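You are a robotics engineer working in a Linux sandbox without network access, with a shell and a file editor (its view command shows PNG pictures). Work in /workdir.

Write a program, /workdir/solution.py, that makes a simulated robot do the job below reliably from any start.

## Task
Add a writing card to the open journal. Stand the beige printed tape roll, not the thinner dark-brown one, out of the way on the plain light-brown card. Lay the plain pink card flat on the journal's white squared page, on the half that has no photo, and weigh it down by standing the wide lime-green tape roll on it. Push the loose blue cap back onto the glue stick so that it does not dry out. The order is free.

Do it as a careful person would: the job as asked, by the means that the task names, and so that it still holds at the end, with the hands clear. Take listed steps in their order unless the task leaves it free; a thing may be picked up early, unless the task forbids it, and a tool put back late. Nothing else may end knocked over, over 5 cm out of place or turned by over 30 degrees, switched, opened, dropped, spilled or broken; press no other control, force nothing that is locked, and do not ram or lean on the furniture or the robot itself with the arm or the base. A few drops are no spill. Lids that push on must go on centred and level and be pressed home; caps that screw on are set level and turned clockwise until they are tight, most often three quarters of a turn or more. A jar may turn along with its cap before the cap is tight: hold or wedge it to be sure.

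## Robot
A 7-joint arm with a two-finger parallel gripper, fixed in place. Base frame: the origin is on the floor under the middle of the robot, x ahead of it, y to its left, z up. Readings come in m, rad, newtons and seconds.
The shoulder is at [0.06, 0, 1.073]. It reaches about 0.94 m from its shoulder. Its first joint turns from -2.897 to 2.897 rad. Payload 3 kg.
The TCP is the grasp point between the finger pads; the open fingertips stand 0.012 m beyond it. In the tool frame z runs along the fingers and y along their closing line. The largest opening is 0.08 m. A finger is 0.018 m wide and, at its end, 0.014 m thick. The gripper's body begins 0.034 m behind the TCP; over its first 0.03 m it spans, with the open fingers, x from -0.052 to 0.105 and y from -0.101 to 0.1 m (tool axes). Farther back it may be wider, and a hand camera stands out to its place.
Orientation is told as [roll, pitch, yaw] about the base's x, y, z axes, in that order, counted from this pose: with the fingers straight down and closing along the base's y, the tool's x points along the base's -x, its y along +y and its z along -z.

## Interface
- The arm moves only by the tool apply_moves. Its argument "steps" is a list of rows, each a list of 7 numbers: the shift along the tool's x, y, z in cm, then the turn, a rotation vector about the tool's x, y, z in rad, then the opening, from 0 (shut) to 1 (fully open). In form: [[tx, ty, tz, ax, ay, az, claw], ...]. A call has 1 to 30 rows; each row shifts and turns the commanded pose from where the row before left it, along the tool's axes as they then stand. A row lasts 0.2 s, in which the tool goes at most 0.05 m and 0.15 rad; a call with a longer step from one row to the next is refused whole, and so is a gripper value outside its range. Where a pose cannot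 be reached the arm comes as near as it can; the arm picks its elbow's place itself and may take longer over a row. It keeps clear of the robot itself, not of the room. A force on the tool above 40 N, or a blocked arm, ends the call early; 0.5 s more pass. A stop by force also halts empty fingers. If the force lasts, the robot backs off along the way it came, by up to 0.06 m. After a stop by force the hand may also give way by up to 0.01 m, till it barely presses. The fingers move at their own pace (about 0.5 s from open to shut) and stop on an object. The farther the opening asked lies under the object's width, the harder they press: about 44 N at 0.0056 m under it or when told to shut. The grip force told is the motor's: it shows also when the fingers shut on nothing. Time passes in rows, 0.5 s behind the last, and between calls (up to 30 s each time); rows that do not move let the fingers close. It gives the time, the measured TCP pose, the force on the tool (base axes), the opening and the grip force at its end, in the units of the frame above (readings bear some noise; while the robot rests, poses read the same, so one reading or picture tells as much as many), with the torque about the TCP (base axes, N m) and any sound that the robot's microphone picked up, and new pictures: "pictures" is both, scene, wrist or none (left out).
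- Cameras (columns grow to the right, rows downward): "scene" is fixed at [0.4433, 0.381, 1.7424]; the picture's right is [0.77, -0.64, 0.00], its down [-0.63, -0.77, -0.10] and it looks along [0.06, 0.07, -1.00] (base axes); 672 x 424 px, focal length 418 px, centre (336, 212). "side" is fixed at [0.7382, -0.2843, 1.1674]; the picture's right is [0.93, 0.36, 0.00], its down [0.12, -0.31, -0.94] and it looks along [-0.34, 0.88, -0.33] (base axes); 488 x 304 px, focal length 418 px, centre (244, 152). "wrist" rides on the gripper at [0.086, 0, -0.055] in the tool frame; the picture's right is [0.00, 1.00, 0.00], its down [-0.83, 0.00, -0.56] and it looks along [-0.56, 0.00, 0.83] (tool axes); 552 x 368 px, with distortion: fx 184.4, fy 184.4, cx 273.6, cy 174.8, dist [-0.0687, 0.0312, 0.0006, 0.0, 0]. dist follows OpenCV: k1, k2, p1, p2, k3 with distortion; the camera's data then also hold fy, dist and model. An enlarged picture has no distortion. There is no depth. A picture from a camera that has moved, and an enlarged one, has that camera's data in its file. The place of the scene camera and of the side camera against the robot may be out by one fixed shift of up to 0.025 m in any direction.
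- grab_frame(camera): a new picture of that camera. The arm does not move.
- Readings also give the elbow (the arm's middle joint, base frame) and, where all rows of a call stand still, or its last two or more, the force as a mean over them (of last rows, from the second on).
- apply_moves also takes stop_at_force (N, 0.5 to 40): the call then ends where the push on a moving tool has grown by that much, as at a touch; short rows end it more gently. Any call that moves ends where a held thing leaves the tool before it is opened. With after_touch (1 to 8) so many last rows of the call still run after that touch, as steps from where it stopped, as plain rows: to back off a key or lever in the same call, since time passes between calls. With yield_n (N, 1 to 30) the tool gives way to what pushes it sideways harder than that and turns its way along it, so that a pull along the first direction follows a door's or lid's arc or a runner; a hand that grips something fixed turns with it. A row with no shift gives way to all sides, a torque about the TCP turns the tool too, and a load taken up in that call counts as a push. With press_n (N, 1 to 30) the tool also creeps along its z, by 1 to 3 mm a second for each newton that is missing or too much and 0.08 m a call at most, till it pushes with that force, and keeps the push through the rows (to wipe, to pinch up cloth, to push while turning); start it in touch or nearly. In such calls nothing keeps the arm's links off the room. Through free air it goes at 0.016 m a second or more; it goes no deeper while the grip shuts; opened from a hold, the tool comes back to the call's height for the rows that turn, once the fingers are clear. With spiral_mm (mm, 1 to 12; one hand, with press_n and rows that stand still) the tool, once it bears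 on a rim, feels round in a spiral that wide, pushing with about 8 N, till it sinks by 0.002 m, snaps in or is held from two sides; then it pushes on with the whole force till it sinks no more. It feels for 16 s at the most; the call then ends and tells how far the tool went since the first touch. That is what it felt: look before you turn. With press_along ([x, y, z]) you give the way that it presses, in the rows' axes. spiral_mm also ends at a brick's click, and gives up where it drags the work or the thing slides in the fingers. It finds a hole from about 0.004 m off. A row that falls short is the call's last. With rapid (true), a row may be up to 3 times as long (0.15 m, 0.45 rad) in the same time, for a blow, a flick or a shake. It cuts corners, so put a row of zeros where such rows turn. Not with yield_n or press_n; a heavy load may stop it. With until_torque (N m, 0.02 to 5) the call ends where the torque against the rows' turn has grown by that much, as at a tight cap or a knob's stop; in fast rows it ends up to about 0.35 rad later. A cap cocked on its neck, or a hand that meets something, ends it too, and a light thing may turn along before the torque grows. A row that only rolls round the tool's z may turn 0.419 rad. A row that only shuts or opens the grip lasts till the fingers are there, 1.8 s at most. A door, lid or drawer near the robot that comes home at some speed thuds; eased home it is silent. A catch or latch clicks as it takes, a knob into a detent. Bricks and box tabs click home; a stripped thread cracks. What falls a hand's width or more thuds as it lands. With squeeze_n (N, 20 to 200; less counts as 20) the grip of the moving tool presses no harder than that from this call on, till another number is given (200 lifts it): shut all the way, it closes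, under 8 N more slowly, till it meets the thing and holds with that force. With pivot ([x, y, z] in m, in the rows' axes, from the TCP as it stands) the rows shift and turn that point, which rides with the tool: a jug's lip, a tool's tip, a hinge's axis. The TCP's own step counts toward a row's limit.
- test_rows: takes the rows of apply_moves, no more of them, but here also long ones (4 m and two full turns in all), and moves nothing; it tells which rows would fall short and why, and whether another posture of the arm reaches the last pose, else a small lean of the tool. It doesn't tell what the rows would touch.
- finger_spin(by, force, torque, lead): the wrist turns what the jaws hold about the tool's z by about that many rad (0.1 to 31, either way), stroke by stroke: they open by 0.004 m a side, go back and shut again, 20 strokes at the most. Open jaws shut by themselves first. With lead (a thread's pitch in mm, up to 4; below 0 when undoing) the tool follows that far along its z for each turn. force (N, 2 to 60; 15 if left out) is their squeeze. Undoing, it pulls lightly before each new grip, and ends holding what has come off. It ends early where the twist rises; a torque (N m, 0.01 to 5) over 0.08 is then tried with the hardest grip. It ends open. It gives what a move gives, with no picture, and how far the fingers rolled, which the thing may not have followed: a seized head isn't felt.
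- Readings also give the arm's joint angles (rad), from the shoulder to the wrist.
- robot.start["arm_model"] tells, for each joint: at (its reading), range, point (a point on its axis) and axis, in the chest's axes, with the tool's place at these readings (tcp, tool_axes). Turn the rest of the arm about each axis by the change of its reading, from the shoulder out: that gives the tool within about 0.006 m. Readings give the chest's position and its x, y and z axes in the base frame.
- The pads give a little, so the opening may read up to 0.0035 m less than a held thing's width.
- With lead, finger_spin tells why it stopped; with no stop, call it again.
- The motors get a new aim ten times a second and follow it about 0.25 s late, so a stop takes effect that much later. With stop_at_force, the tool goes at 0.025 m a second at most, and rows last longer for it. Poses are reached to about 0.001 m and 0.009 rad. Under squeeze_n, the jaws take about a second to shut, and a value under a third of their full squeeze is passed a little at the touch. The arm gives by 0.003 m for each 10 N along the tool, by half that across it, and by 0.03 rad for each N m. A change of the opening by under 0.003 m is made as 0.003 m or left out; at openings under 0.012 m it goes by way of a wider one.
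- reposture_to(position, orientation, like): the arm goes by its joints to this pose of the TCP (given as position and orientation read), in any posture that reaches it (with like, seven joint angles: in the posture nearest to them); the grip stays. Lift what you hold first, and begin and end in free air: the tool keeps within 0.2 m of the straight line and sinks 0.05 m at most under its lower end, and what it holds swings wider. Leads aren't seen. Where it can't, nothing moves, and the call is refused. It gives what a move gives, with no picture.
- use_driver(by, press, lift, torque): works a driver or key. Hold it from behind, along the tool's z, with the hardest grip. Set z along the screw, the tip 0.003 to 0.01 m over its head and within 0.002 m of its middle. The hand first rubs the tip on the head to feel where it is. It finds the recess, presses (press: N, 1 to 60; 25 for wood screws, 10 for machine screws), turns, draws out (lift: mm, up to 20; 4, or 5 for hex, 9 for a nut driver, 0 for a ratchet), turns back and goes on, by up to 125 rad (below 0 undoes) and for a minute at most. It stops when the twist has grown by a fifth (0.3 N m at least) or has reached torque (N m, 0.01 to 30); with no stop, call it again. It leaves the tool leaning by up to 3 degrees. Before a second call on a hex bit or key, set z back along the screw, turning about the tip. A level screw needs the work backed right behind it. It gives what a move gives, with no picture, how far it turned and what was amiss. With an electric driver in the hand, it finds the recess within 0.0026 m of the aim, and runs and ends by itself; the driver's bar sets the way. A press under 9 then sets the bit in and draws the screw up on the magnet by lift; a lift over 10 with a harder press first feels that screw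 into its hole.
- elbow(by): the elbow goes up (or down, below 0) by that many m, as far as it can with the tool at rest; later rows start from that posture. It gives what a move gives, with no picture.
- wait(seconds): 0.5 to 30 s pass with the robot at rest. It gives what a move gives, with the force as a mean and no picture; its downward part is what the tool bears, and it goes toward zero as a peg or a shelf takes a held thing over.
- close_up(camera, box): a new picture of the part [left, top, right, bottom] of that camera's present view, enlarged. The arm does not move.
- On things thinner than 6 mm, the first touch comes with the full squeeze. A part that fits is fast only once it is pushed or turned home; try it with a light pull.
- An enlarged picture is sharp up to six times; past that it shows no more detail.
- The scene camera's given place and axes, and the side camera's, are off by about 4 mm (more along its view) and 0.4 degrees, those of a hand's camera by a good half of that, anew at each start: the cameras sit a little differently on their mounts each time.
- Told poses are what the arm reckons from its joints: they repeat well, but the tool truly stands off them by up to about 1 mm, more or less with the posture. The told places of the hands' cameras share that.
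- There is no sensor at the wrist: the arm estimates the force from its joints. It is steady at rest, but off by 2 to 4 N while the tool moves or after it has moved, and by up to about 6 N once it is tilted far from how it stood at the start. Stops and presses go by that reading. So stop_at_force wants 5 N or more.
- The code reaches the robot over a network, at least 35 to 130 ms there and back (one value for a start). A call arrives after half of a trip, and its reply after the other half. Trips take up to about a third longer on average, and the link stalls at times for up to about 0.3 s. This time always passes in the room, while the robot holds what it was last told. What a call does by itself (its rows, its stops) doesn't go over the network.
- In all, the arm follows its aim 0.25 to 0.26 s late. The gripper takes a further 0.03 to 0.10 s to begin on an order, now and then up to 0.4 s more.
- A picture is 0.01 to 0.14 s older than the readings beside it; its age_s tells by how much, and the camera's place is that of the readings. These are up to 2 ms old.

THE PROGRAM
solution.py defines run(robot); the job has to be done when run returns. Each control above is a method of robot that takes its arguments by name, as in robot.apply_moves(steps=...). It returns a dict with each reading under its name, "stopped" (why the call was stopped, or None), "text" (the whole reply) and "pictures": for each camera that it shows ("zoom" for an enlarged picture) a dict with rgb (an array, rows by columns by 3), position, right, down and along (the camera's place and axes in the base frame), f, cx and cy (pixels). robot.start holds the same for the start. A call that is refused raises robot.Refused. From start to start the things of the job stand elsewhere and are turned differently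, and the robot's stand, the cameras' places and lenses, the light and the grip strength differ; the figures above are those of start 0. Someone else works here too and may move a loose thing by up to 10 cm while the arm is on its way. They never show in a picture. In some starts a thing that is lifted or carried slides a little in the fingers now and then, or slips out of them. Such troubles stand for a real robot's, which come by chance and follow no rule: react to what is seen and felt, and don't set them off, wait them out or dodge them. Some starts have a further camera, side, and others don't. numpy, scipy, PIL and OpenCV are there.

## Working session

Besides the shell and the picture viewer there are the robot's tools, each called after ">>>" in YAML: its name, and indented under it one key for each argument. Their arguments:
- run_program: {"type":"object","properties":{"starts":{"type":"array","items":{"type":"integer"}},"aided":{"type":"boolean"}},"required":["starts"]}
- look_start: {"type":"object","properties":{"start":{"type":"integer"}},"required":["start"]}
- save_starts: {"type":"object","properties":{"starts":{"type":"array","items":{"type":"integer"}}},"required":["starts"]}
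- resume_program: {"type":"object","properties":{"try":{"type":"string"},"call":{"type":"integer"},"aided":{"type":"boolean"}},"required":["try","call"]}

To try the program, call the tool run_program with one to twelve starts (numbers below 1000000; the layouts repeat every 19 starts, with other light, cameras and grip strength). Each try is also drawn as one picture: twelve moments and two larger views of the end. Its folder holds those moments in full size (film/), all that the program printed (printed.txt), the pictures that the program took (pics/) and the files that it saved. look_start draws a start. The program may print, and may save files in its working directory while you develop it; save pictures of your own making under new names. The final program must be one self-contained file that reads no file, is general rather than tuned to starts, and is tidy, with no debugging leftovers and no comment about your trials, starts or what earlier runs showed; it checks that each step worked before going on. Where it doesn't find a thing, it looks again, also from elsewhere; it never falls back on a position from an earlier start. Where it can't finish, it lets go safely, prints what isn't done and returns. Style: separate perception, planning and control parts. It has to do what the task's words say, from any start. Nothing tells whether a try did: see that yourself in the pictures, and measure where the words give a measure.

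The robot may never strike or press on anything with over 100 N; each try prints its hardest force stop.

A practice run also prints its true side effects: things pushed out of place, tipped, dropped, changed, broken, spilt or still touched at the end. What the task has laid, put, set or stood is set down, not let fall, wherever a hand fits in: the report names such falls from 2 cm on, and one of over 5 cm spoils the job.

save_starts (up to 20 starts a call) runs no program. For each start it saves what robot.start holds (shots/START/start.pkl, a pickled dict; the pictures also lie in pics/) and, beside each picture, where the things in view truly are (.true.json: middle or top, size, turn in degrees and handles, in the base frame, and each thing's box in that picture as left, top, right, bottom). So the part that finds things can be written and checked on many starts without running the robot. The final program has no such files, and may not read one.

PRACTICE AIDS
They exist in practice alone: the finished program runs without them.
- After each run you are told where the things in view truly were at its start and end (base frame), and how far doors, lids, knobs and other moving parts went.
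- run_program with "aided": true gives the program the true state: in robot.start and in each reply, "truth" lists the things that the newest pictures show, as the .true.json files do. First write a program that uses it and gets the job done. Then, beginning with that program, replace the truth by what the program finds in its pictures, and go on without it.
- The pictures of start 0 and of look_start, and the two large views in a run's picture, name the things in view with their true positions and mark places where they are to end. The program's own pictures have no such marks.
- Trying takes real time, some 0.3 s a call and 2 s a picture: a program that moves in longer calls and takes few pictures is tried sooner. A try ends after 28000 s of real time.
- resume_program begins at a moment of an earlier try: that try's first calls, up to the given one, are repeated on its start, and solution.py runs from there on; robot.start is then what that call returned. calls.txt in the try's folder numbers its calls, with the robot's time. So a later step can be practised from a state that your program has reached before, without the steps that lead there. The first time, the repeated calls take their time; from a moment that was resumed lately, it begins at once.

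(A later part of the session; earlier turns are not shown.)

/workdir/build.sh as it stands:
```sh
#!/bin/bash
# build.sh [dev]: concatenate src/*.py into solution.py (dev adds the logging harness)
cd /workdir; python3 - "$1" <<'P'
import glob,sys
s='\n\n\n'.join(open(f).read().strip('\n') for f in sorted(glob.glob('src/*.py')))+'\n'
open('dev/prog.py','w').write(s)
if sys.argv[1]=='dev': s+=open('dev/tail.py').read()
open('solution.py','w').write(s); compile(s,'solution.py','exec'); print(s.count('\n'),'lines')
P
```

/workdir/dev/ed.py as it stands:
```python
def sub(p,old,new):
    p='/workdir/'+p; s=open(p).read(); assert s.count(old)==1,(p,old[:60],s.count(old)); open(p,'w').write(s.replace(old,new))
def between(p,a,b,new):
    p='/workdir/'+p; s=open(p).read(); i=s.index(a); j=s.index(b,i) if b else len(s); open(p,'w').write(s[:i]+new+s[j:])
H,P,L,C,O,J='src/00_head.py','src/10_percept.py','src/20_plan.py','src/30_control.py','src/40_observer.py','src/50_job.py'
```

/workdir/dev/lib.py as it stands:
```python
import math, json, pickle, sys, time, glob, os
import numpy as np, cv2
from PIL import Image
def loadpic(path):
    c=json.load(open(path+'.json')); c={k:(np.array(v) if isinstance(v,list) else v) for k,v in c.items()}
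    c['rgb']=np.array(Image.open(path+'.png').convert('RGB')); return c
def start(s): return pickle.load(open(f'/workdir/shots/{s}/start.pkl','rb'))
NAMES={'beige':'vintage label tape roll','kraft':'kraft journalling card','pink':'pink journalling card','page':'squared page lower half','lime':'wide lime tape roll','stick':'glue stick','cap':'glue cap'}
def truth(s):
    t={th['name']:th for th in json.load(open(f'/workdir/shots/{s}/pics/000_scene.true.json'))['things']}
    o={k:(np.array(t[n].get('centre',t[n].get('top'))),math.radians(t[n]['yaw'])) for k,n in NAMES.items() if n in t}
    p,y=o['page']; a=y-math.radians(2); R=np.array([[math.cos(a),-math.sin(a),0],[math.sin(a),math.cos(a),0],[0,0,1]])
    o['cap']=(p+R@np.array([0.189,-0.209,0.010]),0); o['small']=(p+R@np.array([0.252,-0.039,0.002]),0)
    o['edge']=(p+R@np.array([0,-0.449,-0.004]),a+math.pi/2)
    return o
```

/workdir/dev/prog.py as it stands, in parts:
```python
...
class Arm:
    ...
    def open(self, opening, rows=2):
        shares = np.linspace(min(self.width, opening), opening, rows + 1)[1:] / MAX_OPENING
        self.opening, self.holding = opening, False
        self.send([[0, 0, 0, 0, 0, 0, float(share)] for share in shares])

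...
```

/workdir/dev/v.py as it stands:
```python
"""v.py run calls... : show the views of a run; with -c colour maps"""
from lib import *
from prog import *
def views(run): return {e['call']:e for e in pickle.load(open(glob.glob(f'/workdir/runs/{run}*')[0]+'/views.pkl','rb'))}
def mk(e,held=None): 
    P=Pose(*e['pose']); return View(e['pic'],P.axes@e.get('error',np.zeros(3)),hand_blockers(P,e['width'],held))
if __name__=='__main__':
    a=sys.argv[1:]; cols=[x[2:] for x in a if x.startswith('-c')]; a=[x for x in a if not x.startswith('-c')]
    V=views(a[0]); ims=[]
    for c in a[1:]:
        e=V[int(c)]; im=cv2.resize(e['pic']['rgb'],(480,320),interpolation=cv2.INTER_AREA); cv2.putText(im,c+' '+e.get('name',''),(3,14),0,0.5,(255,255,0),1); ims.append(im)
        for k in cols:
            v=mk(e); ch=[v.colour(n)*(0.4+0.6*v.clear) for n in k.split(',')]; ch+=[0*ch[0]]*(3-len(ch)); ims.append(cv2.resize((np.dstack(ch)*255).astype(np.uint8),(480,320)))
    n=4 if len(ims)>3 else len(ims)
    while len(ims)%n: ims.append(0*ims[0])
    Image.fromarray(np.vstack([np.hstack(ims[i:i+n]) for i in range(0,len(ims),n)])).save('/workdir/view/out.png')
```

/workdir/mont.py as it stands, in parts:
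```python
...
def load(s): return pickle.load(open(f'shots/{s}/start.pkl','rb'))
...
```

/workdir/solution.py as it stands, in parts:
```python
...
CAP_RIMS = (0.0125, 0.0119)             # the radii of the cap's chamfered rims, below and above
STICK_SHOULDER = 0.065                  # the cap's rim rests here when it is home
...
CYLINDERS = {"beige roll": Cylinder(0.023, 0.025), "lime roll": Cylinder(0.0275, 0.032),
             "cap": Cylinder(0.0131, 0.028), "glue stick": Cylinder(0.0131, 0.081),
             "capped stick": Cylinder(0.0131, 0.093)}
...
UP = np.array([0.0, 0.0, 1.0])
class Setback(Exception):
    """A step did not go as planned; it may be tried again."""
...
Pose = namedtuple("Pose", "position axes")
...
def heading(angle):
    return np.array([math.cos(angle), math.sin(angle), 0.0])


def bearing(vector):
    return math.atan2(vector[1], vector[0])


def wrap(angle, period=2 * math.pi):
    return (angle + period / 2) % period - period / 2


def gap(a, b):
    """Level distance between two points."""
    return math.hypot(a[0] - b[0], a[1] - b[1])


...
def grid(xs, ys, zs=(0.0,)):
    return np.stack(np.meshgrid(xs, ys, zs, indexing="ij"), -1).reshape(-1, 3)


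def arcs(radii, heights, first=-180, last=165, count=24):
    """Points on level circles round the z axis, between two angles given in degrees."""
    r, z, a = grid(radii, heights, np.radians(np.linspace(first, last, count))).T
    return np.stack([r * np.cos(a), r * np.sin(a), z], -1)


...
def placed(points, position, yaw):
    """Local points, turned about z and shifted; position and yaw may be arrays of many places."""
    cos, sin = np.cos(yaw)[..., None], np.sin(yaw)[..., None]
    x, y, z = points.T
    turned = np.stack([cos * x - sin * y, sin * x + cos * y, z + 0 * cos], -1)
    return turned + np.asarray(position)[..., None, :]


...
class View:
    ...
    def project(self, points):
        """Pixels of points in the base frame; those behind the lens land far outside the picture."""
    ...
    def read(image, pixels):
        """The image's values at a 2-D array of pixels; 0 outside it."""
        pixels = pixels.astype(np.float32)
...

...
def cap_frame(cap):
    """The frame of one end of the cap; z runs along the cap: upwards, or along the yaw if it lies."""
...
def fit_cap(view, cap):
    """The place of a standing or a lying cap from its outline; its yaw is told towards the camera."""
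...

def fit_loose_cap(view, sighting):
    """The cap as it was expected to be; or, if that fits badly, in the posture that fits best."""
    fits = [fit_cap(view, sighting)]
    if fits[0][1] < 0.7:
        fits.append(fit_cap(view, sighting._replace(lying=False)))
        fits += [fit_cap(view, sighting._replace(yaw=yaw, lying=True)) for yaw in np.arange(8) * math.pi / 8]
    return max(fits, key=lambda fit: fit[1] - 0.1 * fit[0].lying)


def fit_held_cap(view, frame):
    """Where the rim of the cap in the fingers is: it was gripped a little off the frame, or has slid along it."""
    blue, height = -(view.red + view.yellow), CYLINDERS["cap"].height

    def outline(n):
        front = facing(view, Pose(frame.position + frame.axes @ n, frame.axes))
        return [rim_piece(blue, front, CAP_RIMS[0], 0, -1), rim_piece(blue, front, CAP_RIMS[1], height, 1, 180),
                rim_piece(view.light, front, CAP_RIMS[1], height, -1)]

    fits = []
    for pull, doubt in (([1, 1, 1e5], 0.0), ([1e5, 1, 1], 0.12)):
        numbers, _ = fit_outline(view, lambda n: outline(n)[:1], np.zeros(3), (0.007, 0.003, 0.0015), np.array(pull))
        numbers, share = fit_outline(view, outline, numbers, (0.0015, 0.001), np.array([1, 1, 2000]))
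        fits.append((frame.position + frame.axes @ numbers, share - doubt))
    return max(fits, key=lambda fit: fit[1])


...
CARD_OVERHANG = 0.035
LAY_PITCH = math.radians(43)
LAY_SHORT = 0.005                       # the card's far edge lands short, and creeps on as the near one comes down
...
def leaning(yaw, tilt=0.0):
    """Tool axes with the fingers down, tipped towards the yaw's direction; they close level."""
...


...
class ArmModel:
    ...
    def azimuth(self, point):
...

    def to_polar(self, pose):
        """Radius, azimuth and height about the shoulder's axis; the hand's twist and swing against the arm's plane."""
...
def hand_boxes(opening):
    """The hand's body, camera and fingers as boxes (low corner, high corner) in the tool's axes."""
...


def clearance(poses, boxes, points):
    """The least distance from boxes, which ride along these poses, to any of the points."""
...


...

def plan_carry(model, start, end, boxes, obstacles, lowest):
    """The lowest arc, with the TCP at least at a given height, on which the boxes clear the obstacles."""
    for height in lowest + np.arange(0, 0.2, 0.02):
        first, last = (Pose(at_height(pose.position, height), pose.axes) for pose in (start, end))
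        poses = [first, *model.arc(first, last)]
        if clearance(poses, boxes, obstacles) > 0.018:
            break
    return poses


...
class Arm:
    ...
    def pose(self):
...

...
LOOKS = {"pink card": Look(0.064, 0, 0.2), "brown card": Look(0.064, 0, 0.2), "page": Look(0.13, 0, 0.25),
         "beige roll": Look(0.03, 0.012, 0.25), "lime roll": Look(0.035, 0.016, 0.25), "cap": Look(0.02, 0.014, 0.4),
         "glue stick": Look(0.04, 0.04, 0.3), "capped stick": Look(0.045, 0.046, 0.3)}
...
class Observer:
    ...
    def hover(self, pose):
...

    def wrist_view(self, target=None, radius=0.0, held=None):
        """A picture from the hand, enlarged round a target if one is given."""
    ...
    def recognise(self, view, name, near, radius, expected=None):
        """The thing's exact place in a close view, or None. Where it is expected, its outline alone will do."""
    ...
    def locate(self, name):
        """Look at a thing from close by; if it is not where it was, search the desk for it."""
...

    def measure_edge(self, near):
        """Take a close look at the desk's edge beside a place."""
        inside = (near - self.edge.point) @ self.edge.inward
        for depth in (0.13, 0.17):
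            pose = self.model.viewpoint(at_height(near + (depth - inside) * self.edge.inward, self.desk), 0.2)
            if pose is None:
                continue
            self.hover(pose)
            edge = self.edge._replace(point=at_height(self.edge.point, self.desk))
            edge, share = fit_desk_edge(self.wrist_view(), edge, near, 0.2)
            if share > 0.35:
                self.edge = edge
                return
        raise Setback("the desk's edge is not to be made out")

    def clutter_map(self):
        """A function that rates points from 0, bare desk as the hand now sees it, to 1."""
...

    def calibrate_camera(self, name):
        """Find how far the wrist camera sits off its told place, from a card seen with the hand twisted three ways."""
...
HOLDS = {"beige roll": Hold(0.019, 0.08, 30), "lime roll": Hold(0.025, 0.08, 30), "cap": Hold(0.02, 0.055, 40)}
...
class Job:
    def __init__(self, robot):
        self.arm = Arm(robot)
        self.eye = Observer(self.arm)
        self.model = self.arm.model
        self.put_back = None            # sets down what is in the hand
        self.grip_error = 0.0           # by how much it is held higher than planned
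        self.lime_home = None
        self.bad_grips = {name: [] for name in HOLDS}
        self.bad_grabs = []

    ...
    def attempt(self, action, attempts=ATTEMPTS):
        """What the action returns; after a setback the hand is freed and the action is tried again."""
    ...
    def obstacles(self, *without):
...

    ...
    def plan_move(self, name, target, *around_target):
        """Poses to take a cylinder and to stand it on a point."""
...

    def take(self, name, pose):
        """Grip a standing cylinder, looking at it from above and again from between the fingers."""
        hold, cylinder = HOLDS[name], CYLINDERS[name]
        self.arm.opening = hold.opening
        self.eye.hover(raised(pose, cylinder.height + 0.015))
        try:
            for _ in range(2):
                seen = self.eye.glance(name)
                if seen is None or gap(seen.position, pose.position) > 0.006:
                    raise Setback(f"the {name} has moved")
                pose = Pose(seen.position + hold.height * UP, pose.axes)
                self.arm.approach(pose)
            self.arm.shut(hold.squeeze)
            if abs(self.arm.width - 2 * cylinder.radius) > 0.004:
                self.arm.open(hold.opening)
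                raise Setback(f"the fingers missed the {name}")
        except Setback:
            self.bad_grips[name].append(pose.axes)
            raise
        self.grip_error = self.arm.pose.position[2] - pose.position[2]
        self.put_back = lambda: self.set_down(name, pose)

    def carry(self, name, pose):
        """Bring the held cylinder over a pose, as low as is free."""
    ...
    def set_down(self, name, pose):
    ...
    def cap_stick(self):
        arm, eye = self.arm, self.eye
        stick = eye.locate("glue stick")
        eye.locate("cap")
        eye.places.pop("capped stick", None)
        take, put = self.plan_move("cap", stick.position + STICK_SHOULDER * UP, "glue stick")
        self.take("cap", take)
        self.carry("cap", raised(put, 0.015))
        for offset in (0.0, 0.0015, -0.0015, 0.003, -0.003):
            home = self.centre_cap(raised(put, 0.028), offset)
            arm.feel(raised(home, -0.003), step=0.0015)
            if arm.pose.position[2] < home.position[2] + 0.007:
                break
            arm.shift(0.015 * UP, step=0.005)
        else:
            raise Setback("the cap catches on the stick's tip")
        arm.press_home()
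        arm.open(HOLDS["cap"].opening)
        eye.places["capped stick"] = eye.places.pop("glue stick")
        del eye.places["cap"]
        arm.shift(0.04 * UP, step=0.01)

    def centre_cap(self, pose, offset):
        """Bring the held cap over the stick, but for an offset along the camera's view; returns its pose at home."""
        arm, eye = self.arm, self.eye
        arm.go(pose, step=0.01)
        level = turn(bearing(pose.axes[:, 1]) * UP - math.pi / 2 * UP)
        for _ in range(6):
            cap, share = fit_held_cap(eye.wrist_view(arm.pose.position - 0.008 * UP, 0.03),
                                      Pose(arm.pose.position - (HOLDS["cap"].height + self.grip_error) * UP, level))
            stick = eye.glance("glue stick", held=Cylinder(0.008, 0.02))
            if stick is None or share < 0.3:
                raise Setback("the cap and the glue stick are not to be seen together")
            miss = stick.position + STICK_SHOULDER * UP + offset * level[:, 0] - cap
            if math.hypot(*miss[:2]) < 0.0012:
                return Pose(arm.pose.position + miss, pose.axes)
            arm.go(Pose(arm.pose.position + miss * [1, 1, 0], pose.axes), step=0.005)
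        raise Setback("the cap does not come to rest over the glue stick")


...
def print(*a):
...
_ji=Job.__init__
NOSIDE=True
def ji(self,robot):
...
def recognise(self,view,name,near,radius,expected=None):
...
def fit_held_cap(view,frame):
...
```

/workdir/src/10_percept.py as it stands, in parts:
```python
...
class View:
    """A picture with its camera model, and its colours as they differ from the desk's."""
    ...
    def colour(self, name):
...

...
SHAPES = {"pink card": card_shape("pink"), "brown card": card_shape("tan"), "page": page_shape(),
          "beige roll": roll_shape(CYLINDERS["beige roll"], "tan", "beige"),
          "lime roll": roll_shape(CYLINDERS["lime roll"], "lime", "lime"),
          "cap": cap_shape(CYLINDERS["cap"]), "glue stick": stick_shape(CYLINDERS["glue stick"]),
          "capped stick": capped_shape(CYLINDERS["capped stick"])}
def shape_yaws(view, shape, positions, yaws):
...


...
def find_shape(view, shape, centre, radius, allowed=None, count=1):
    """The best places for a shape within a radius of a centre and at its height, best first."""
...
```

```bash
cd /workdir && PYTHONPATH=dev python3 - <<'E'
from ed import *
between(P,"def fit_loose_cap(","def fit_held_cap(",'''def fit_loose_cap(view, cap):
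    """The place of the cap, which is taken to stand unless a lying one fits clearly."""
    fits = [fit_cap(view, cap._replace(lying=False))]
    if fits[0][1] < 0.93:
        fits += [fit_cap(view, cap._replace(yaw=yaw, lying=True)) for yaw in np.arange(8) * math.pi / 8]
    return max((fit for fit in fits if fit[1] > 0.78 or not fit[0].lying), key=lambda fit: fit[1])


def shows_bore(view, cap):
    """Whether the end of the cap that faces the camera is its open one: a rim round an unevenly shaded hollow."""
    frame, height = cap_frame(cap), CYLINDERS["cap"].height
    face, border = (view.read(view.light, view.project(frame.position + arcs(radii, [height]) @ frame.axes.T)[None])
                    for radii in (np.linspace(0.001, 0.009, 9), [CAP_RIMS[1]]))
    return np.percentile(border, 70) - np.percentile(face, 5) > 0.4


''')
sub(L,"LAY_PITCH = ","TIP_TILTS = (0.38, -0.76)               # as far as the hand can lean over the desk, camera down and camera up\nLAY_PITCH = ")
sub(L,"def plan_carry(",'''def plan_righting(model, cap, mouth, height, opening, edge, obstacles, clutter):
    """Poses to take a fallen cap, whose open end points along mouth, and to set it down nearer to standing.

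    To tip it, the hand has to lean far back towards the robot. Where it cannot, the cap is first
    laid at a roomier spot, with its open end away from the robot."""
    def free(poses, margin):
        return clearance(poses, hand_boxes(opening), obstacles) > margin and all(map(model.reaches, poses))

    def tipping(point, yaw):
        return [Pose(point, leaning(yaw, TIP_TILTS[0])), Pose(point, leaning(model.azimuth(point) + 3, TIP_TILTS[1]))]

    def untidiness(point):
        under_hand = placed(grid(np.linspace(-0.11, 0.03, 8), np.linspace(-0.1, 0.1, 11)), cap.position, 0.0)
        return clutter(placed(under_hand - cap.position, point - height * UP, model.azimuth(point))).mean()

    grip = cap.position + height * UP
    yaw = bearing(mouth) if cap.lying else model.azimuth(grip)
    if abs(wrap(yaw - model.azimuth(grip))) < 0.6 and untidiness(grip) < 0.1 and free(tipping(grip, yaw), 0.015):
        return tipping(grip, yaw)
    spots = [spot for spot in grip + arcs([0.0, 0.07, 0.14, 0.21], [0], last=150, count=12)
             if (spot - edge.point) @ edge.inward > 0.08 and gap(spot, model.shoulder) < 0.65]
    for spot in sorted(spots, key=lambda spot: gap(spot, grip) + 5 * untidiness(spot)):
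        if free(tipping(spot, model.azimuth(spot)), 0.035):
            for tilt in (0.0, 0.15, -0.15, 0.3, -0.3):
                for flip in (0, math.pi):
                    poses = [Pose(grip, leaning(yaw + flip, tilt)), Pose(spot, leaning(model.azimuth(spot) + flip, tilt))]
                    if free(poses, 0.005):
                        return poses
    raise Setback("the hand has no room, or no reach, to stand the fallen cap up")


def plan_carry(''')
sub(L,'''        under_hand = placed(grid(np.linspace(-0.11, 0.03, 8), np.linspace(-0.1, 0.1, 11)), cap.position, 0.0)
        return clutter(placed(under_hand - cap.position, point - height * UP, model.azimuth(point))).mean()
''','''        under_hand = grid(np.linspace(-0.11, 0.03, 8), np.linspace(-0.1, 0.1, 11), [-height])
        return clutter(placed(under_hand, point, model.azimuth(point))).mean()
''')
sub(O,"    def measure_edge(",'''    def cap_mouth(self):
        """The direction in which the open end of the cap points."""
        cap = self.places["cap"]
        if cap.lying:
            poses = [Pose(cap.position + 0.07 * UP, leaning(cap.yaw + flip, tilt))
                     for tilt in (0.0, 0.2, -0.2) for flip in (0, math.pi)]
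            self.hover(next(filter(self.model.reaches, poses), poses[0]))
        view = self.wrist_view(cap.position + LOOKS["cap"].height * UP, 0.04)
        seen = self.recognise(view, "cap", cap.position, 0.02, cap)
        if seen is None or seen.lying != cap.lying:
            raise Setback("the cap has moved")
        return cap_frame(seen).axes[:, 2] * (1 if shows_bore(view, seen) else -1)

    def measure_edge(''')
sub(J,"if seen is None or gap(seen.position, pose.position) > 0.006:","if seen is None or seen.lying != lying or gap(seen.position, pose.position) > 0.006:")
sub(J,'''        hold, cylinder = HOLDS[name], CYLINDERS[name]
        self.arm.opening = hold.opening
''','''        hold, cylinder, lying = HOLDS[name], CYLINDERS[name], self.eye.places[name].lying
        self.arm.opening = hold.opening
''')
sub(J,"Grip a standing cylinder,","Grip a cylinder,")
sub(J,'''        stick = eye.locate("glue stick")
        eye.locate("cap")
        eye.places.pop("capped stick", None)
        take, put = self.plan_move("cap", stick.position + STICK_SHOULDER * UP, "glue stick")
        self.take("cap", take)
''','''        stick = eye.locate("glue stick")
        eye.places.pop("capped stick", None)
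        if eye.locate("cap").lying or self.cap_handled:
            self.right_cap()
        take, put = self.plan_move("cap", stick.position + STICK_SHOULDER * UP, "glue stick")
        self.take("cap", take)
        self.cap_handled = True
''')
sub(J,"    def centre_cap(",'''    def right_cap(self):
        """If the cap, which the hand is looking at, has fallen over, stand it on its open end again."""
        hold = HOLDS["cap"]
        for _ in range(6):
            clutter, mouth = self.eye.clutter_map(), self.eye.cap_mouth()
            if mouth[2] < -0.5:
                return
            take, put = plan_righting(self.model, self.eye.places["cap"], mouth, hold.height, hold.opening,
                                      self.eye.edge, self.obstacles("cap", "pink card", "brown card"), clutter)
            self.cap_handled = True
            self.take("cap", take)
            self.carry("cap", put)
            self.set_down("cap", put)
            self.eye.locate("cap")
        raise Setback("the cap does not come to stand")

    def centre_cap(''')
sub(J,"        self.lime_home = None\n","        self.lime_home = None\n        self.cap_handled = False        # since then it may have fallen on its head\n")
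E
./build.sh dev; cat > dev/y5.py <<'E'
_sb=shows_bore
def shows_bore(view,cap):
    r=_sb(view,cap); VIEWS[-1].update(cap=tuple(cap),state=STATE[0]); L('  bore',r,STATE[0]); return r
STATE=['up']
def _run(robot):
    job=Job(robot); eye=job.eye; arm=job.arm; m=job.model
    job.attempt(lambda: eye.calibrate_camera("pink card"))
    for name in ("brown card","page","glue stick"): job.attempt(lambda: eye.locate(name),1)
    job.attempt(job.feel_desk)
    cap=eye.locate('cap'); eye.cap_mouth()
    ob=lambda:job.obstacles('cap','pink card','brown card')
    def move(mouth):
        cl=eye.clutter_map(); cap=eye.places['cap']; seen=eye.cap_mouth(); eye.places['cap']=cap
        take,put=plan_righting(m,cap,mouth,0.02,0.055,eye.edge,ob(),cl)
        L('PLAN',m.to_polar(take),m.to_polar(put),'mouth',mouth,'seen',seen)
        builtins.print('ok' if seen@mouth>0.7 else 'WRONG',end=' ')
        job.take('cap',take); job.carry('cap',put); job.set_down('cap',put); eye.locate('cap')
        return put.axes@take.axes.T@mouth
    def snap(v):
        if abs(v[2])>0.7: return UP*np.sign(v[2])
        c=eye.places['cap']; h=heading(c.yaw); return h*np.sign(h@v)
    mouth=-UP
    try:
        for i in range(9):
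            c=eye.places['cap']; STATE[0]=tuple(mouth)
            if c.lying and i<4:     # turn the closed end down
                cl=eye.clutter_map(); seen=eye.cap_mouth(); builtins.print('ok' if seen@mouth>0.7 else 'WRONG',end=' ')
                take,put=plan_righting(m,c,-mouth,0.02,0.055,eye.edge,ob(),cl)
                L('PLAN',m.to_polar(take),m.to_polar(put))
                job.take('cap',take); job.carry('cap',put); job.set_down('cap',put); eye.locate('cap'); mouth=put.axes@take.axes.T@mouth
            else: mouth=move(mouth)
            mouth=snap(mouth); builtins.print(mouth.round(1),eye.places['cap'].lying,end='; ')
            if i>3 and mouth[2]<-0.5: break
        STATE[0]=tuple(mouth); builtins.print(eye.cap_mouth())
    except Setback as e: builtins.print('SB',e)
E
(cat solution.py | sed 's/^NOSIDE=True/NOSIDE=False/'; cat dev/y5.py) > s.tmp && mv s.tmp solution.py
```

```text
1727 lines
```

>>> run_program:
  starts: [220,221]
  aided: true

```text
start 220: the program ran to its end; ended at 159 s after 90 calls; force stops 0; side effects: glue stick/cap tipped; picture: runs/029_start220/film.png
truly, at the start (base frame, m): vintage label tape roll middle [0.44, 0.679, 0.767], turned 4.0 degrees; kraft journalling card middle [0.243, 0.448, 0.75], turned -141.0 degrees; pink journalling card middle [0.354, 0.379, 0.75], turned -8.0 degrees; squared page lower half top [0.421, 0.699, 0.754], turned 2.0 degrees; wide lime tape roll middle [0.159, 0.731, 0.766], turned 157.0 degrees; glue stick middle [0.725, 0.286, 0.79], turned -111.0 degrees; glue cap middle [0.61, 0.49, 0.764], turned 0.0 degrees; bead page marker middle [0.471, 0.642, 0.755], turned to 0.4 degrees (shut -100.0, open 100.0); bead page marker middle [0.487, 0.643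, 0.755], turned to 0.4 degrees (shut -100.0, open 100.0); pen cap middle [0.11, 0.549, 0.756], turned 2.0 degrees
truly, at the end (base frame, m): vintage label tape roll middle [0.44, 0.679, 0.767], turned 4.0 degrees; kraft journalling card middle [0.243, 0.448, 0.75], turned -141.0 degrees; pink journalling card middle [0.357, 0.327, 0.75], turned -8.0 degrees; squared page lower half top [0.421, 0.699, 0.754], turned 2.0 degrees; wide lime tape roll middle [0.159, 0.731, 0.766], turned 157.0 degrees; glue stick middle [0.725, 0.286, 0.79], turned -111.0 degrees; glue cap middle [0.614, 0.492, 0.763], turned 123.0 degrees; small kraft tape roll middle [0.673, 0.66, 0.756], turned -78.0 degrees; bead page marker middle [0.487, 0.643, 0.755], turned to 0.4 degrees (shut -100.0, open 100.0); double-sided tape roll middle [0.788, 0.588, 0.754], turned -93.0 degrees; bead page marker middle [0.471, 0.642, 0.755], turned to 0.4 degrees (shut -100.0, open 100.0); playground photo middle [0.758, 0.661, 0.751], its own corners [[0.73, 0.599, 0.751], [0.806, 0.613, 0.751], [0.785, 0.723, 0.751], [0.71, 0.709, 0.751]], 100% lying open; black tape roll middle [0.667, 0.719, 0.756], turned -125.0 degrees; botanical book page middle [0.778, 0.658, 0.75], its own corners [[0.74, 0.57, 0.75], [0.858, 0.605, 0.75], [0.816, 0.747, 0.75], [0.698, 0.712, 0.75]], 100% lying open; navy tape roll middle [0.744, 0.715, 0.757], turned 16.0 degrees; journal middle [0.524, 0.759, 0.752], turned 2.0 degrees
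truly, parts that move: bead page marker turns from -100 (shut) to 100 (open) degrees: 0.4 at the start, 0.4 to 0.4 on the way, 0.4 at the end; bead page marker turns from -100 (shut) to 100 (open) degrees: 0.4 at the start, 0.4 to 0.4 on the way, 0.4 at the end; squared page turns from 0 (shut) to 180 (open) degrees: 180 at the start, 180 to 180 on the way, 180 at the end; journal front cover turns from 0 (shut) to 180 (open) degrees: 180 at the start, 180 to 180 on the way, 180 at the end; checked page turns from 0 (shut) to 180 (open) degrees: -0 at the start, -0 to -0 on the way, -0 at the end; tea-stained page turns from 0 (shut) to 180 (open) degrees: -0 at the start, -0 to -0 on the way, -0 at the end; blue page turns from 0 (shut) to 180 (open) degrees: -0 at the start, -0 to -0 on the way, -0 at the end; wallet flap turns from 179 (shut) to 0 (open) degrees: -0 at the start, -0 to -0 on the way, -0 at the end
ok [ 0.8  0.5 -0. ] True; ok SB the hand has no room, or no reach, to stand the fallen cap up
#51 the glue stick is nowhere to be seen;

start 221: the program ran to its end; ended at 55 s after 30 calls; force stops 0; side effects: none; picture: runs/029_start221/film.png
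truly, at the start (base frame, m): vintage label tape roll middle [0.4, 0.698, 0.767], turned -172.0 degrees; kraft journalling card middle [0.258, 0.447, 0.75], turned -95.0 degrees; pink journalling card middle [0.352, 0.417, 0.75], turned 179.0 degrees; squared page lower half top [0.421, 0.699, 0.754], turned 2.0 degrees; wide lime tape roll middle [0.159, 0.731, 0.766], turned 157.0 degrees; glue stick middle [0.53, 0.357, 0.79], turned 154.0 degrees; glue cap middle [0.61, 0.49, 0.764], turned 0.0 degrees; bead page marker middle [0.471, 0.642, 0.755], turned to 0.4 degrees (shut -100.0, open 100.0); bead page marker middle [0.487, 0.643, 0.755], turned to 0.4 degrees (shut -100.0, open 100.0); pen cap middle [0.11, 0.549, 0.756], turned 2.0 degrees; black journal pen middle [0.056, 0.547, 0.755], turned 2.0 degrees
truly, at the end (base frame, m): vintage label tape roll middle [0.4, 0.698, 0.767], turned -172.0 degrees; kraft journalling card middle [0.258, 0.447, 0.75], turned -95.0 degrees; pink journalling card middle [0.352, 0.417, 0.75], turned 179.0 degrees; squared page lower half top [0.421, 0.699, 0.754], turned 2.0 degrees; wide lime tape roll middle [0.159, 0.731, 0.766], turned 157.0 degrees; glue stick middle [0.53, 0.357, 0.79], turned 154.0 degrees; glue cap middle [0.61, 0.49, 0.764], turned 0.0 degrees; small kraft tape roll middle [0.673, 0.66, 0.756], turned -78.0 degrees; double-sided tape roll middle [0.788, 0.588, 0.754], turned -93.0 degrees; bead page marker middle [0.487, 0.643, 0.755], turned to 0.4 degrees (shut -100.0, open 100.0); bead page marker middle [0.471, 0.642, 0.755], turned to 0.4 degrees (shut -100.0, open 100.0); playground photo middle [0.758, 0.661, 0.751], its own corners [[0.73, 0.599, 0.751], [0.806, 0.613, 0.751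], [0.785, 0.723, 0.751], [0.71, 0.709, 0.751]], 100% lying open; black tape roll middle [0.667, 0.719, 0.756], turned -125.0 degrees; botanical book page middle [0.778, 0.658, 0.75], its own corners [[0.74, 0.57, 0.75], [0.858, 0.605, 0.75], [0.816, 0.747, 0.75], [0.698, 0.712, 0.75]], 100% lying open; navy tape roll middle [0.744, 0.715, 0.757], turned 16.0 degrees; narrow pink tape roll middle [0.646, 0.776, 0.767], turned -172.0 degrees
truly, parts that move: bead page marker turns from -100 (shut) to 100 (open) degrees: 0.4 at the start, 0.4 to 0.4 on the way, 0.4 at the end; bead page marker turns from -100 (shut) to 100 (open) degrees: 0.4 at the start, 0.4 to 0.4 on the way, 0.4 at the end; squared page turns from 0 (shut) to 180 (open) degrees: 180 at the start, 180 to 180 on the way, 180 at the end; journal front cover turns from 0 (shut) to 180 (open) degrees: 180 at the start, 180 to 180 on the way, 180 at the end; checked page turns from 0 (shut) to 180 (open) degrees: -0 at the start, -0 to -0 on the way, -0 at the end; tea-stained page turns from 0 (shut) to 180 (open) degrees: -0 at the start, -0 to -0 on the way, -0 at the end; blue page turns from 0 (shut) to 180 (open) degrees: -0 at the start, -0 to -0 on the way, -0 at the end
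SB the hand has no room, or no reach, to stand the fallen cap up
```

```bash
cd /workdir && grep -v '^  #[0-9]* apply' runs/029_start220/log.txt | sed -n '12,70p' | cut -c1-200; cd dev; python3 - <<'E'
from v import *
V=views('029_start220'); print([(c,e.get('name')) for c,e in V.items() if 11<c<60])
E
```

```text
locate glue stick
  #14 SEE glue stick None r 0.035 0.02
  #15 SEE glue stick None r 0.13 0.07
  #22 SEE glue stick None r 0.035 0.22
  #23 SEE glue stick None r 0.13 0.21
  #35 SEE glue stick None r 0.035 0.19
  #36 SEE glue stick None r 0.13 0.16
PRINT Setback: the glue stick is nowhere to be seen
recover
locate pink card
  #54 SEE pink card [0.3544 0.3778 0.7544] 82.5 score 1.00  err [ 0.4 -1.2]
   TRUE pink jour [0.357, 0.327, 0.75] -8.0 0
correct_height
  -> (array([-0.0037,  0.0013,  0.0043]), np.float64(0.7501))
locate cap
  #63 SEE cap [0.6101 0.4893 0.7501] -142.1 score 0.75  err [ 0.1 -0.7]
  #64 SEE cap [0.6101 0.4892 0.7501] -142.8 score 0.77  err [ 0.1 -0.8]
  bore False up
  #66 SEE cap [0.6101 0.4893 0.7501] -142.9 score 0.76  err [ 0.1 -0.7]
  bore False (np.float64(-0.0), np.float64(-0.0), np.float64(-1.0))
PLAN [ 0.7362  0.7271  0.7701  0.      0.     -0.38  ] [ 0.7362  0.7271  0.7701  3.     -0.1073 -0.7524] mouth [-0. -0. -1.] seen [-0. -0. -1.]
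take cap
  #69 SEE cap [0.6094 0.4888 0.7501] -142.1 score 0.75  err [-0.6 -1.2]
  #71 SEE cap [0.6083 0.4883 0.7501] -138.2 score 0.45  err [-1.7 -1.7]
carry cap
   TRUE glue cap [0.61, 0.489, 0.793] 0.0 0
   TRUE glue cap [0.614, 0.493, 0.796] 148.0 65
set_down cap
   TRUE glue cap [0.614, 0.492, 0.783] 148.0 65
   TRUE glue cap [0.614, 0.492, 0.77] 148.0 65
   TRUE glue cap [0.614, 0.492, 0.763] 123.0 90
locate cap
  #86 SEE cap [0.614  0.4912 0.7501] -146.8 score 0.93 LYING err [-0.  -0.8]
  #90 SEE cap [0.6151 0.4919 0.7501] 32.5 score 0.93 LYING err [ 1.1 -0.1]
  bore True (np.float64(0.8364201608069924), np.float64(0.5480887834973499), np.float64(-0.0))
real 171.5638608932495 cpu 25.043147429
[(12, 'page'), (14, 'glue stick'), (15, 'glue stick'), (16, None), (17, None), (19, None), (20, None), (22, 'glue stick'), (23, 'glue stick'), (26, None), (27, None), (29, None), (30, None), (32, None), (35, 'glue stick'), (36, 'glue stick'), (37, None), (39, None), (40, None), (42, None), (43, None), (45, None), (47, None), (49, None), (51, None), (54, 'pink card')]
```

View /workdir/runs/029_start220/film.png

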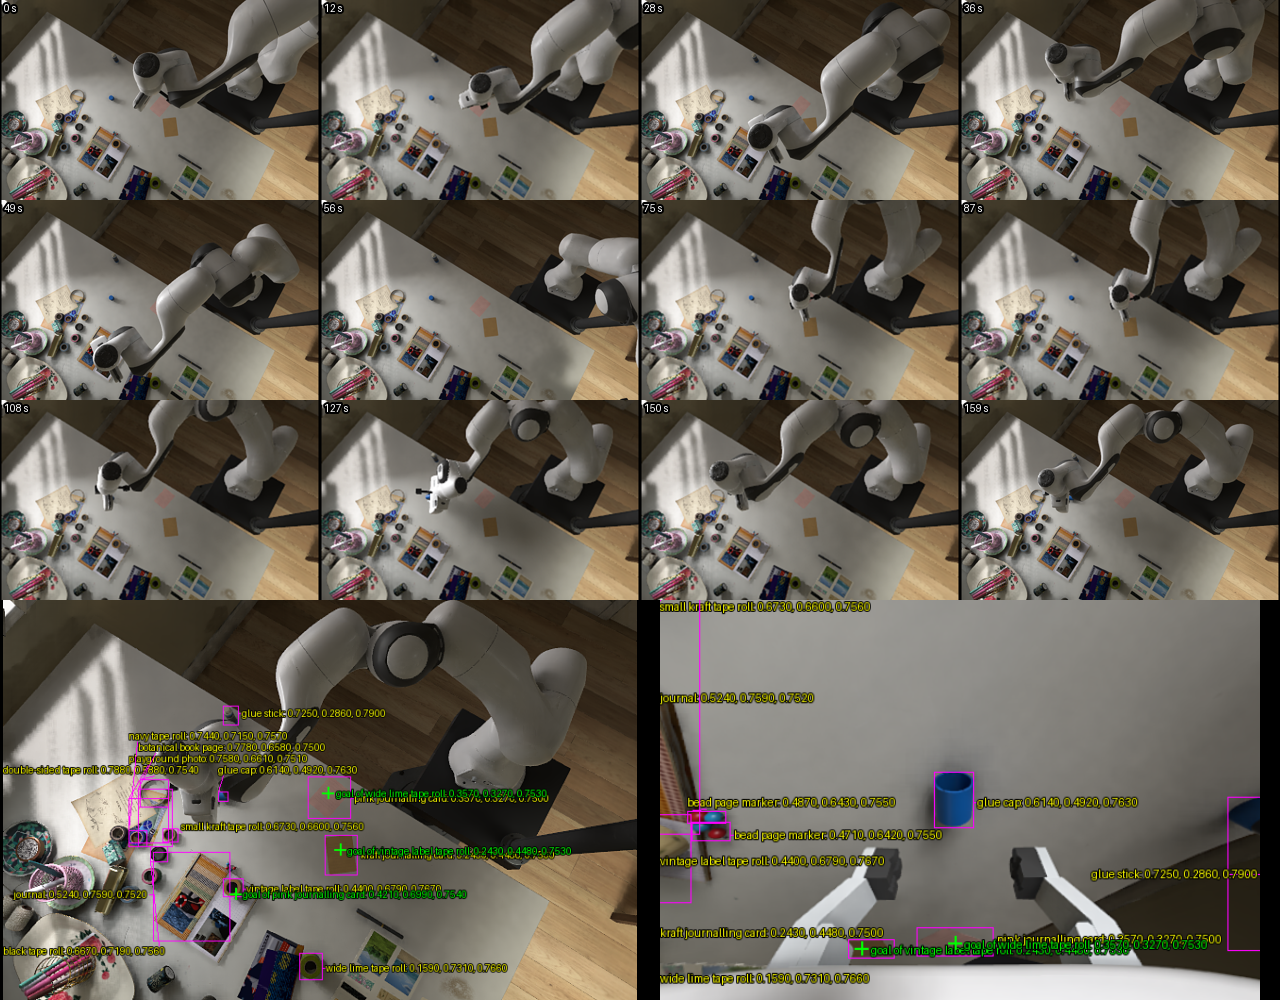

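```bash
cd /workdir/dev && python3 v.py 029_start220 22 35 -cbluish,grey,desk && python3 - <<'E'
from v import *
V=views('029_start220')
for c in (22,35):
    e=V[c]; v=mk(e); f=find_shape(v,SHAPES['glue stick'],e['near']*[1,1,0]+[0,0,0.7544],0.035)[0]; print(f)
    yaws=shape_yaws(v,SHAPES['glue stick'],f.position[None],None)
    for col,pts,pw in SHAPES['glue stick'].parts[:5]:
        px=v.project(placed(pts,f.position[None],yaws)); print('  ',col,'%.2f'%v.read(v.colour(col),px).mean(),[round(float(v.read(i,px).mean()),2) for i in (v.light,v.red,v.yellow)])
E
```

```text
Sighting(position=array([0.26499044, 0.83471075, 0.7544    ]), yaw=np.float64(-1.8561822845984368), score=np.float64(0.21568909267009806), lying=False)
   bluish 0.92 [-1.9, -0.12, -0.82]
   bluish 0.60 [-1.22, -0.09, -0.52]
   grey 0.47 [-1.13, -0.02, -0.4]
   desk 1.00 [-0.06, 0.0, 0.0]
   not blue 0.99 [-0.59, 0.06, -0.3]
Sighting(position=array([0.45859261, 0.7742178 , 0.7544    ]), yaw=np.float64(-2.1993755794904586), score=np.float64(0.1558628042649379), lying=False)
   bluish 0.48 [-0.7, -0.2, -0.23]
   bluish 0.84 [-0.92, -0.22, -0.35]
   grey 0.69 [-0.37, 0.04, 0.1]
   desk 1.00 [0.01, 0.0, 0.0]
   not blue 0.76 [-0.6, 0.01, 0.14]
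```

View /workdir/view/out.png

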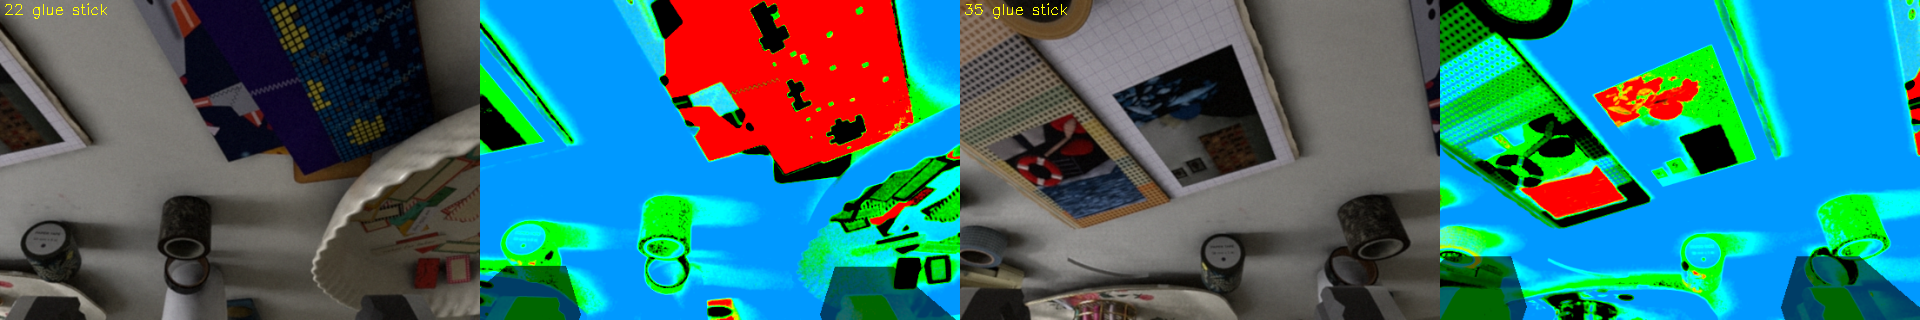

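```bash
cd /workdir/dev && cat > t33.py <<'E'
from v import *
run=sys.argv[1]; T=np.array([float(sys.argv[2]),float(sys.argv[3]),float(sys.argv[4])])
V=views(run); ims=[]; S=SHAPES['glue stick']
for c,e in V.items():
    if e.get('name') or c>int(sys.argv[5]): continue
    wrist=np.linalg.norm(np.array(e['pic']['position'])-e['pose'][0])<0.12
    v=mk(dict(e,error=V[12]['error'])) if wrist else View(e['pic'])
    px=v.project(T+0.04*UP)
    if not (0<px[0]<v.width and 0<px[1]<v.height): continue
    f=find_shape(v,S,T,0.03); g=find_shape(v,S,np.array([0.06,0,T[2]]),0.93,None,2)
    print(c,'wrist' if wrist else 'fixed',f and round(f[0].score,2),[(x.position[:2].round(2),round(x.score,2)) for x in g])
    if f:
      yaws=shape_yaws(v,S,f[0].position[None],None); print('    ',end='')
      for col,pts,pw in S.parts[:5]:
        q=v.project(placed(pts,f[0].position[None],yaws)); print(col,'%.2f'%v.read(v.colour(col),q).mean(),[round(float(v.read(i,q).mean()),2) for i in (v.light,v.red,v.yellow)],end=' ')
      print()
    r=0.07*v.focal[0]/np.linalg.norm(T-v.origin); K=300/(2*r); M=np.float32([[K,0,150-K*px[0]],[0,K,150-K*px[1]]]); im=cv2.warpAffine(e['pic']['rgb'],M,(300,300)); cv2.putText(im,str(c),(3,14),0,0.5,(255,255,0),1); ims.append(im)
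Image.fromarray(np.hstack(ims[:6]+[0*ims[0]]*max(0,6-len(ims)))).save('/workdir/view/out.png') if len(ims)<=6 else Image.fromarray(np.vstack([np.hstack((ims+[0*ims[0]]*12)[i:i+6]) for i in (0,6)])).save('/workdir/view/out.png')
E
python3 t33.py 029_start220 0.725 0.286 0.7544 52
```

```text
16 fixed 0.37 [(array([0.76, 0.28]), np.float64(0.37)), (array([0.41, 0.77]), np.float64(0.08))]
    bluish 0.67 [-1.2, -0.22, -0.3] bluish 0.46 [-1.16, -0.07, -0.14] grey 0.98 [-1.36, -0.03, -0.04] desk 0.99 [-0.49, 0.03, 0.08] not blue 1.00 [-0.32, 0.02, 0.06] 
17 fixed 0.29 [(array([0.72, 0.29]), np.float64(0.29)), (array([0.27, 0.86]), np.float64(0.17))]
    bluish 0.67 [-0.87, -0.09, -0.23] bluish 0.34 [-0.69, -0.06, -0.11] grey 0.96 [-0.96, -0.03, -0.07] desk 1.00 [0.04, 0.01, 0.05] not blue 1.00 [-0.23, 0.01, 0.0] 
20 fixed 0.31 [(array([0.72, 0.29]), np.float64(0.32)), (array([0.27, 0.86]), np.float64(0.19))]
    bluish 0.71 [-0.81, -0.11, -0.24] bluish 0.36 [-0.68, -0.07, -0.12] grey 0.95 [-0.94, -0.04, -0.09] desk 1.00 [-0.02, 0.02, 0.06] not blue 1.00 [-0.21, 0.01, 0.0] 
26 wrist 0.32 [(array([0.73, 0.28]), np.float64(0.32)), (array([0.6 , 0.49]), np.float64(0.07))]
    bluish 1.00 [-1.13, -0.47, -0.63] bluish 1.00 [-0.86, -0.46, -0.58] grey 1.00 [-1.23, 0.01, -0.01] desk 0.12 [0.02, 0.0, 0.01] not blue 0.75 [-0.03, -0.0, -0.0] 
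27 fixed [] [(array([0.43, 0.79]), np.float64(0.18)), (array([-0.01,  0.66]), np.float64(0.18))]
29 wrist 0.84 [(array([0.73, 0.28]), np.float64(0.84)), (array([0.75, 0.32]), np.float64(0.03))]
    bluish 0.99 [-1.04, -0.24, -0.41] bluish 0.82 [-0.76, -0.17, -0.28] grey 0.99 [-0.71, -0.0, -0.0] desk 1.00 [0.14, 0.01, 0.04] not blue 1.00 [-0.1, 0.0, -0.0] 
30 fixed 0.29 [(array([0.72, 0.29]), np.float64(0.29)), (array([0.27, 0.86]), np.float64(0.18))]
    bluish 0.69 [-0.86, -0.1, -0.23] bluish 0.34 [-0.7, -0.05, -0.12] grey 0.95 [-0.95, -0.04, -0.09] desk 1.00 [0.06, 0.01, 0.05] not blue 1.00 [-0.23, 0.0, 0.01] 
37 fixed 0.27 [(array([0.72, 0.29]), np.float64(0.27)), (array([-0.  ,  0.66]), np.float64(0.18))]
    bluish 0.61 [-0.91, -0.1, -0.21] bluish 0.33 [-0.74, -0.06, -0.11] grey 0.97 [-0.99, -0.03, -0.07] desk 1.00 [-0.05, 0.02, 0.07] not blue 1.00 [-0.24, 0.01, 0.01] 
40 fixed 0.34 [(array([0.72, 0.29]), np.float64(0.34)), (array([0.27, 0.86]), np.float64(0.17))]
    bluish 0.69 [-0.86, -0.11, -0.24] bluish 0.40 [-0.69, -0.07, -0.13] grey 0.96 [-0.96, -0.04, -0.08] desk 1.00 [0.05, 0.02, 0.05] not blue 1.00 [-0.22, 0.0, -0.0] 
43 fixed 0.37 [(array([0.72, 0.29]), np.float64(0.37)), (array([0.27, 0.86]), np.float64(0.19))]
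    bluish 0.70 [-0.83, -0.12, -0.23] bluish 0.46 [-0.71, -0.08, -0.14] grey 0.95 [-0.93, -0.04, -0.1] desk 1.00 [0.03, 0.02, 0.06] not blue 1.00 [-0.22, 0.0, 0.01] 
51 wrist 0.73 [(array([0.73, 0.29]), np.float64(0.73)), (array([0.65, 0.51]), np.float64(0.05))]
    bluish 0.92 [-1.36, -0.3, -0.47] bluish 0.73 [-0.99, -0.21, -0.3] grey 1.00 [-1.15, 0.01, -0.0] desk 1.00 [0.07, 0.01, 0.04] not blue 1.00 [-0.06, 0.0, -0.0] 
```

View /workdir/view/out.png

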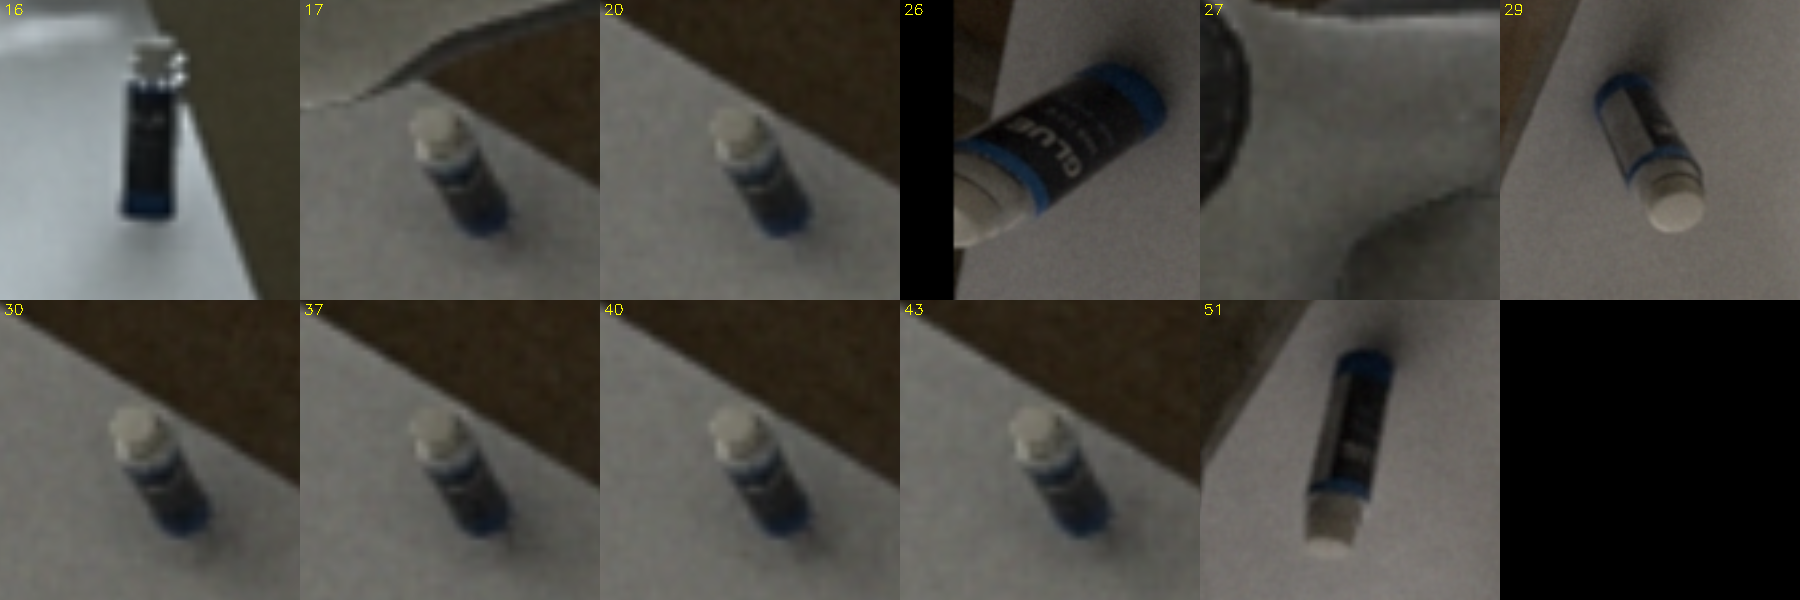

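```bash
cd /workdir/dev && python3 v.py 029_start220 14 15 -cbluish,grey,desk && python3 - <<'E'
from v import *
V=views('029_start220')
for c in (14,15):
    e=V[c]; v=mk(e); print(e['near'],e['pose'][0],find_shape(v,SHAPES['glue stick'],e['near']*[1,1,0]+[0,0,0.7544],0.13))
st=json.load(open('/workdir/runs/029_start220/pics/000_scene.json')) if 0 else None
E
grep -n "#1[2-5] " ../runs/029_start220/log.txt
```

```text
[0.7624655  0.28430688 0.75440996] [0.7634 0.2859 0.9039] [Sighting(position=array([0.72646598, 0.28529192, 0.7544    ]), yaw=np.float64(-2.4343905640527264), score=np.float64(0.2495430332658228), lying=False)]
[0.7624655  0.28430688 0.75440996] [0.7634 0.2859 0.9039] [Sighting(position=array([0.72535584, 0.28506946, 0.7544    ]), yaw=np.float64(-2.432602171024455), score=np.float64(0.07297389242396865), lying=False)]
17:  #12 SEE page [0.421  0.6978 0.7544] 91.9 score 0.48  err [ 0.  -1.2]
19:  #13 apply 16  t 23.3 [0.7634, 0.2859, 0.9039] F [1.1, 2.5, 0.5] w 0.0799 
20:  #14 SEE glue stick None r 0.035 0.02
21:  #15 SEE glue stick None r 0.13 0.07
```

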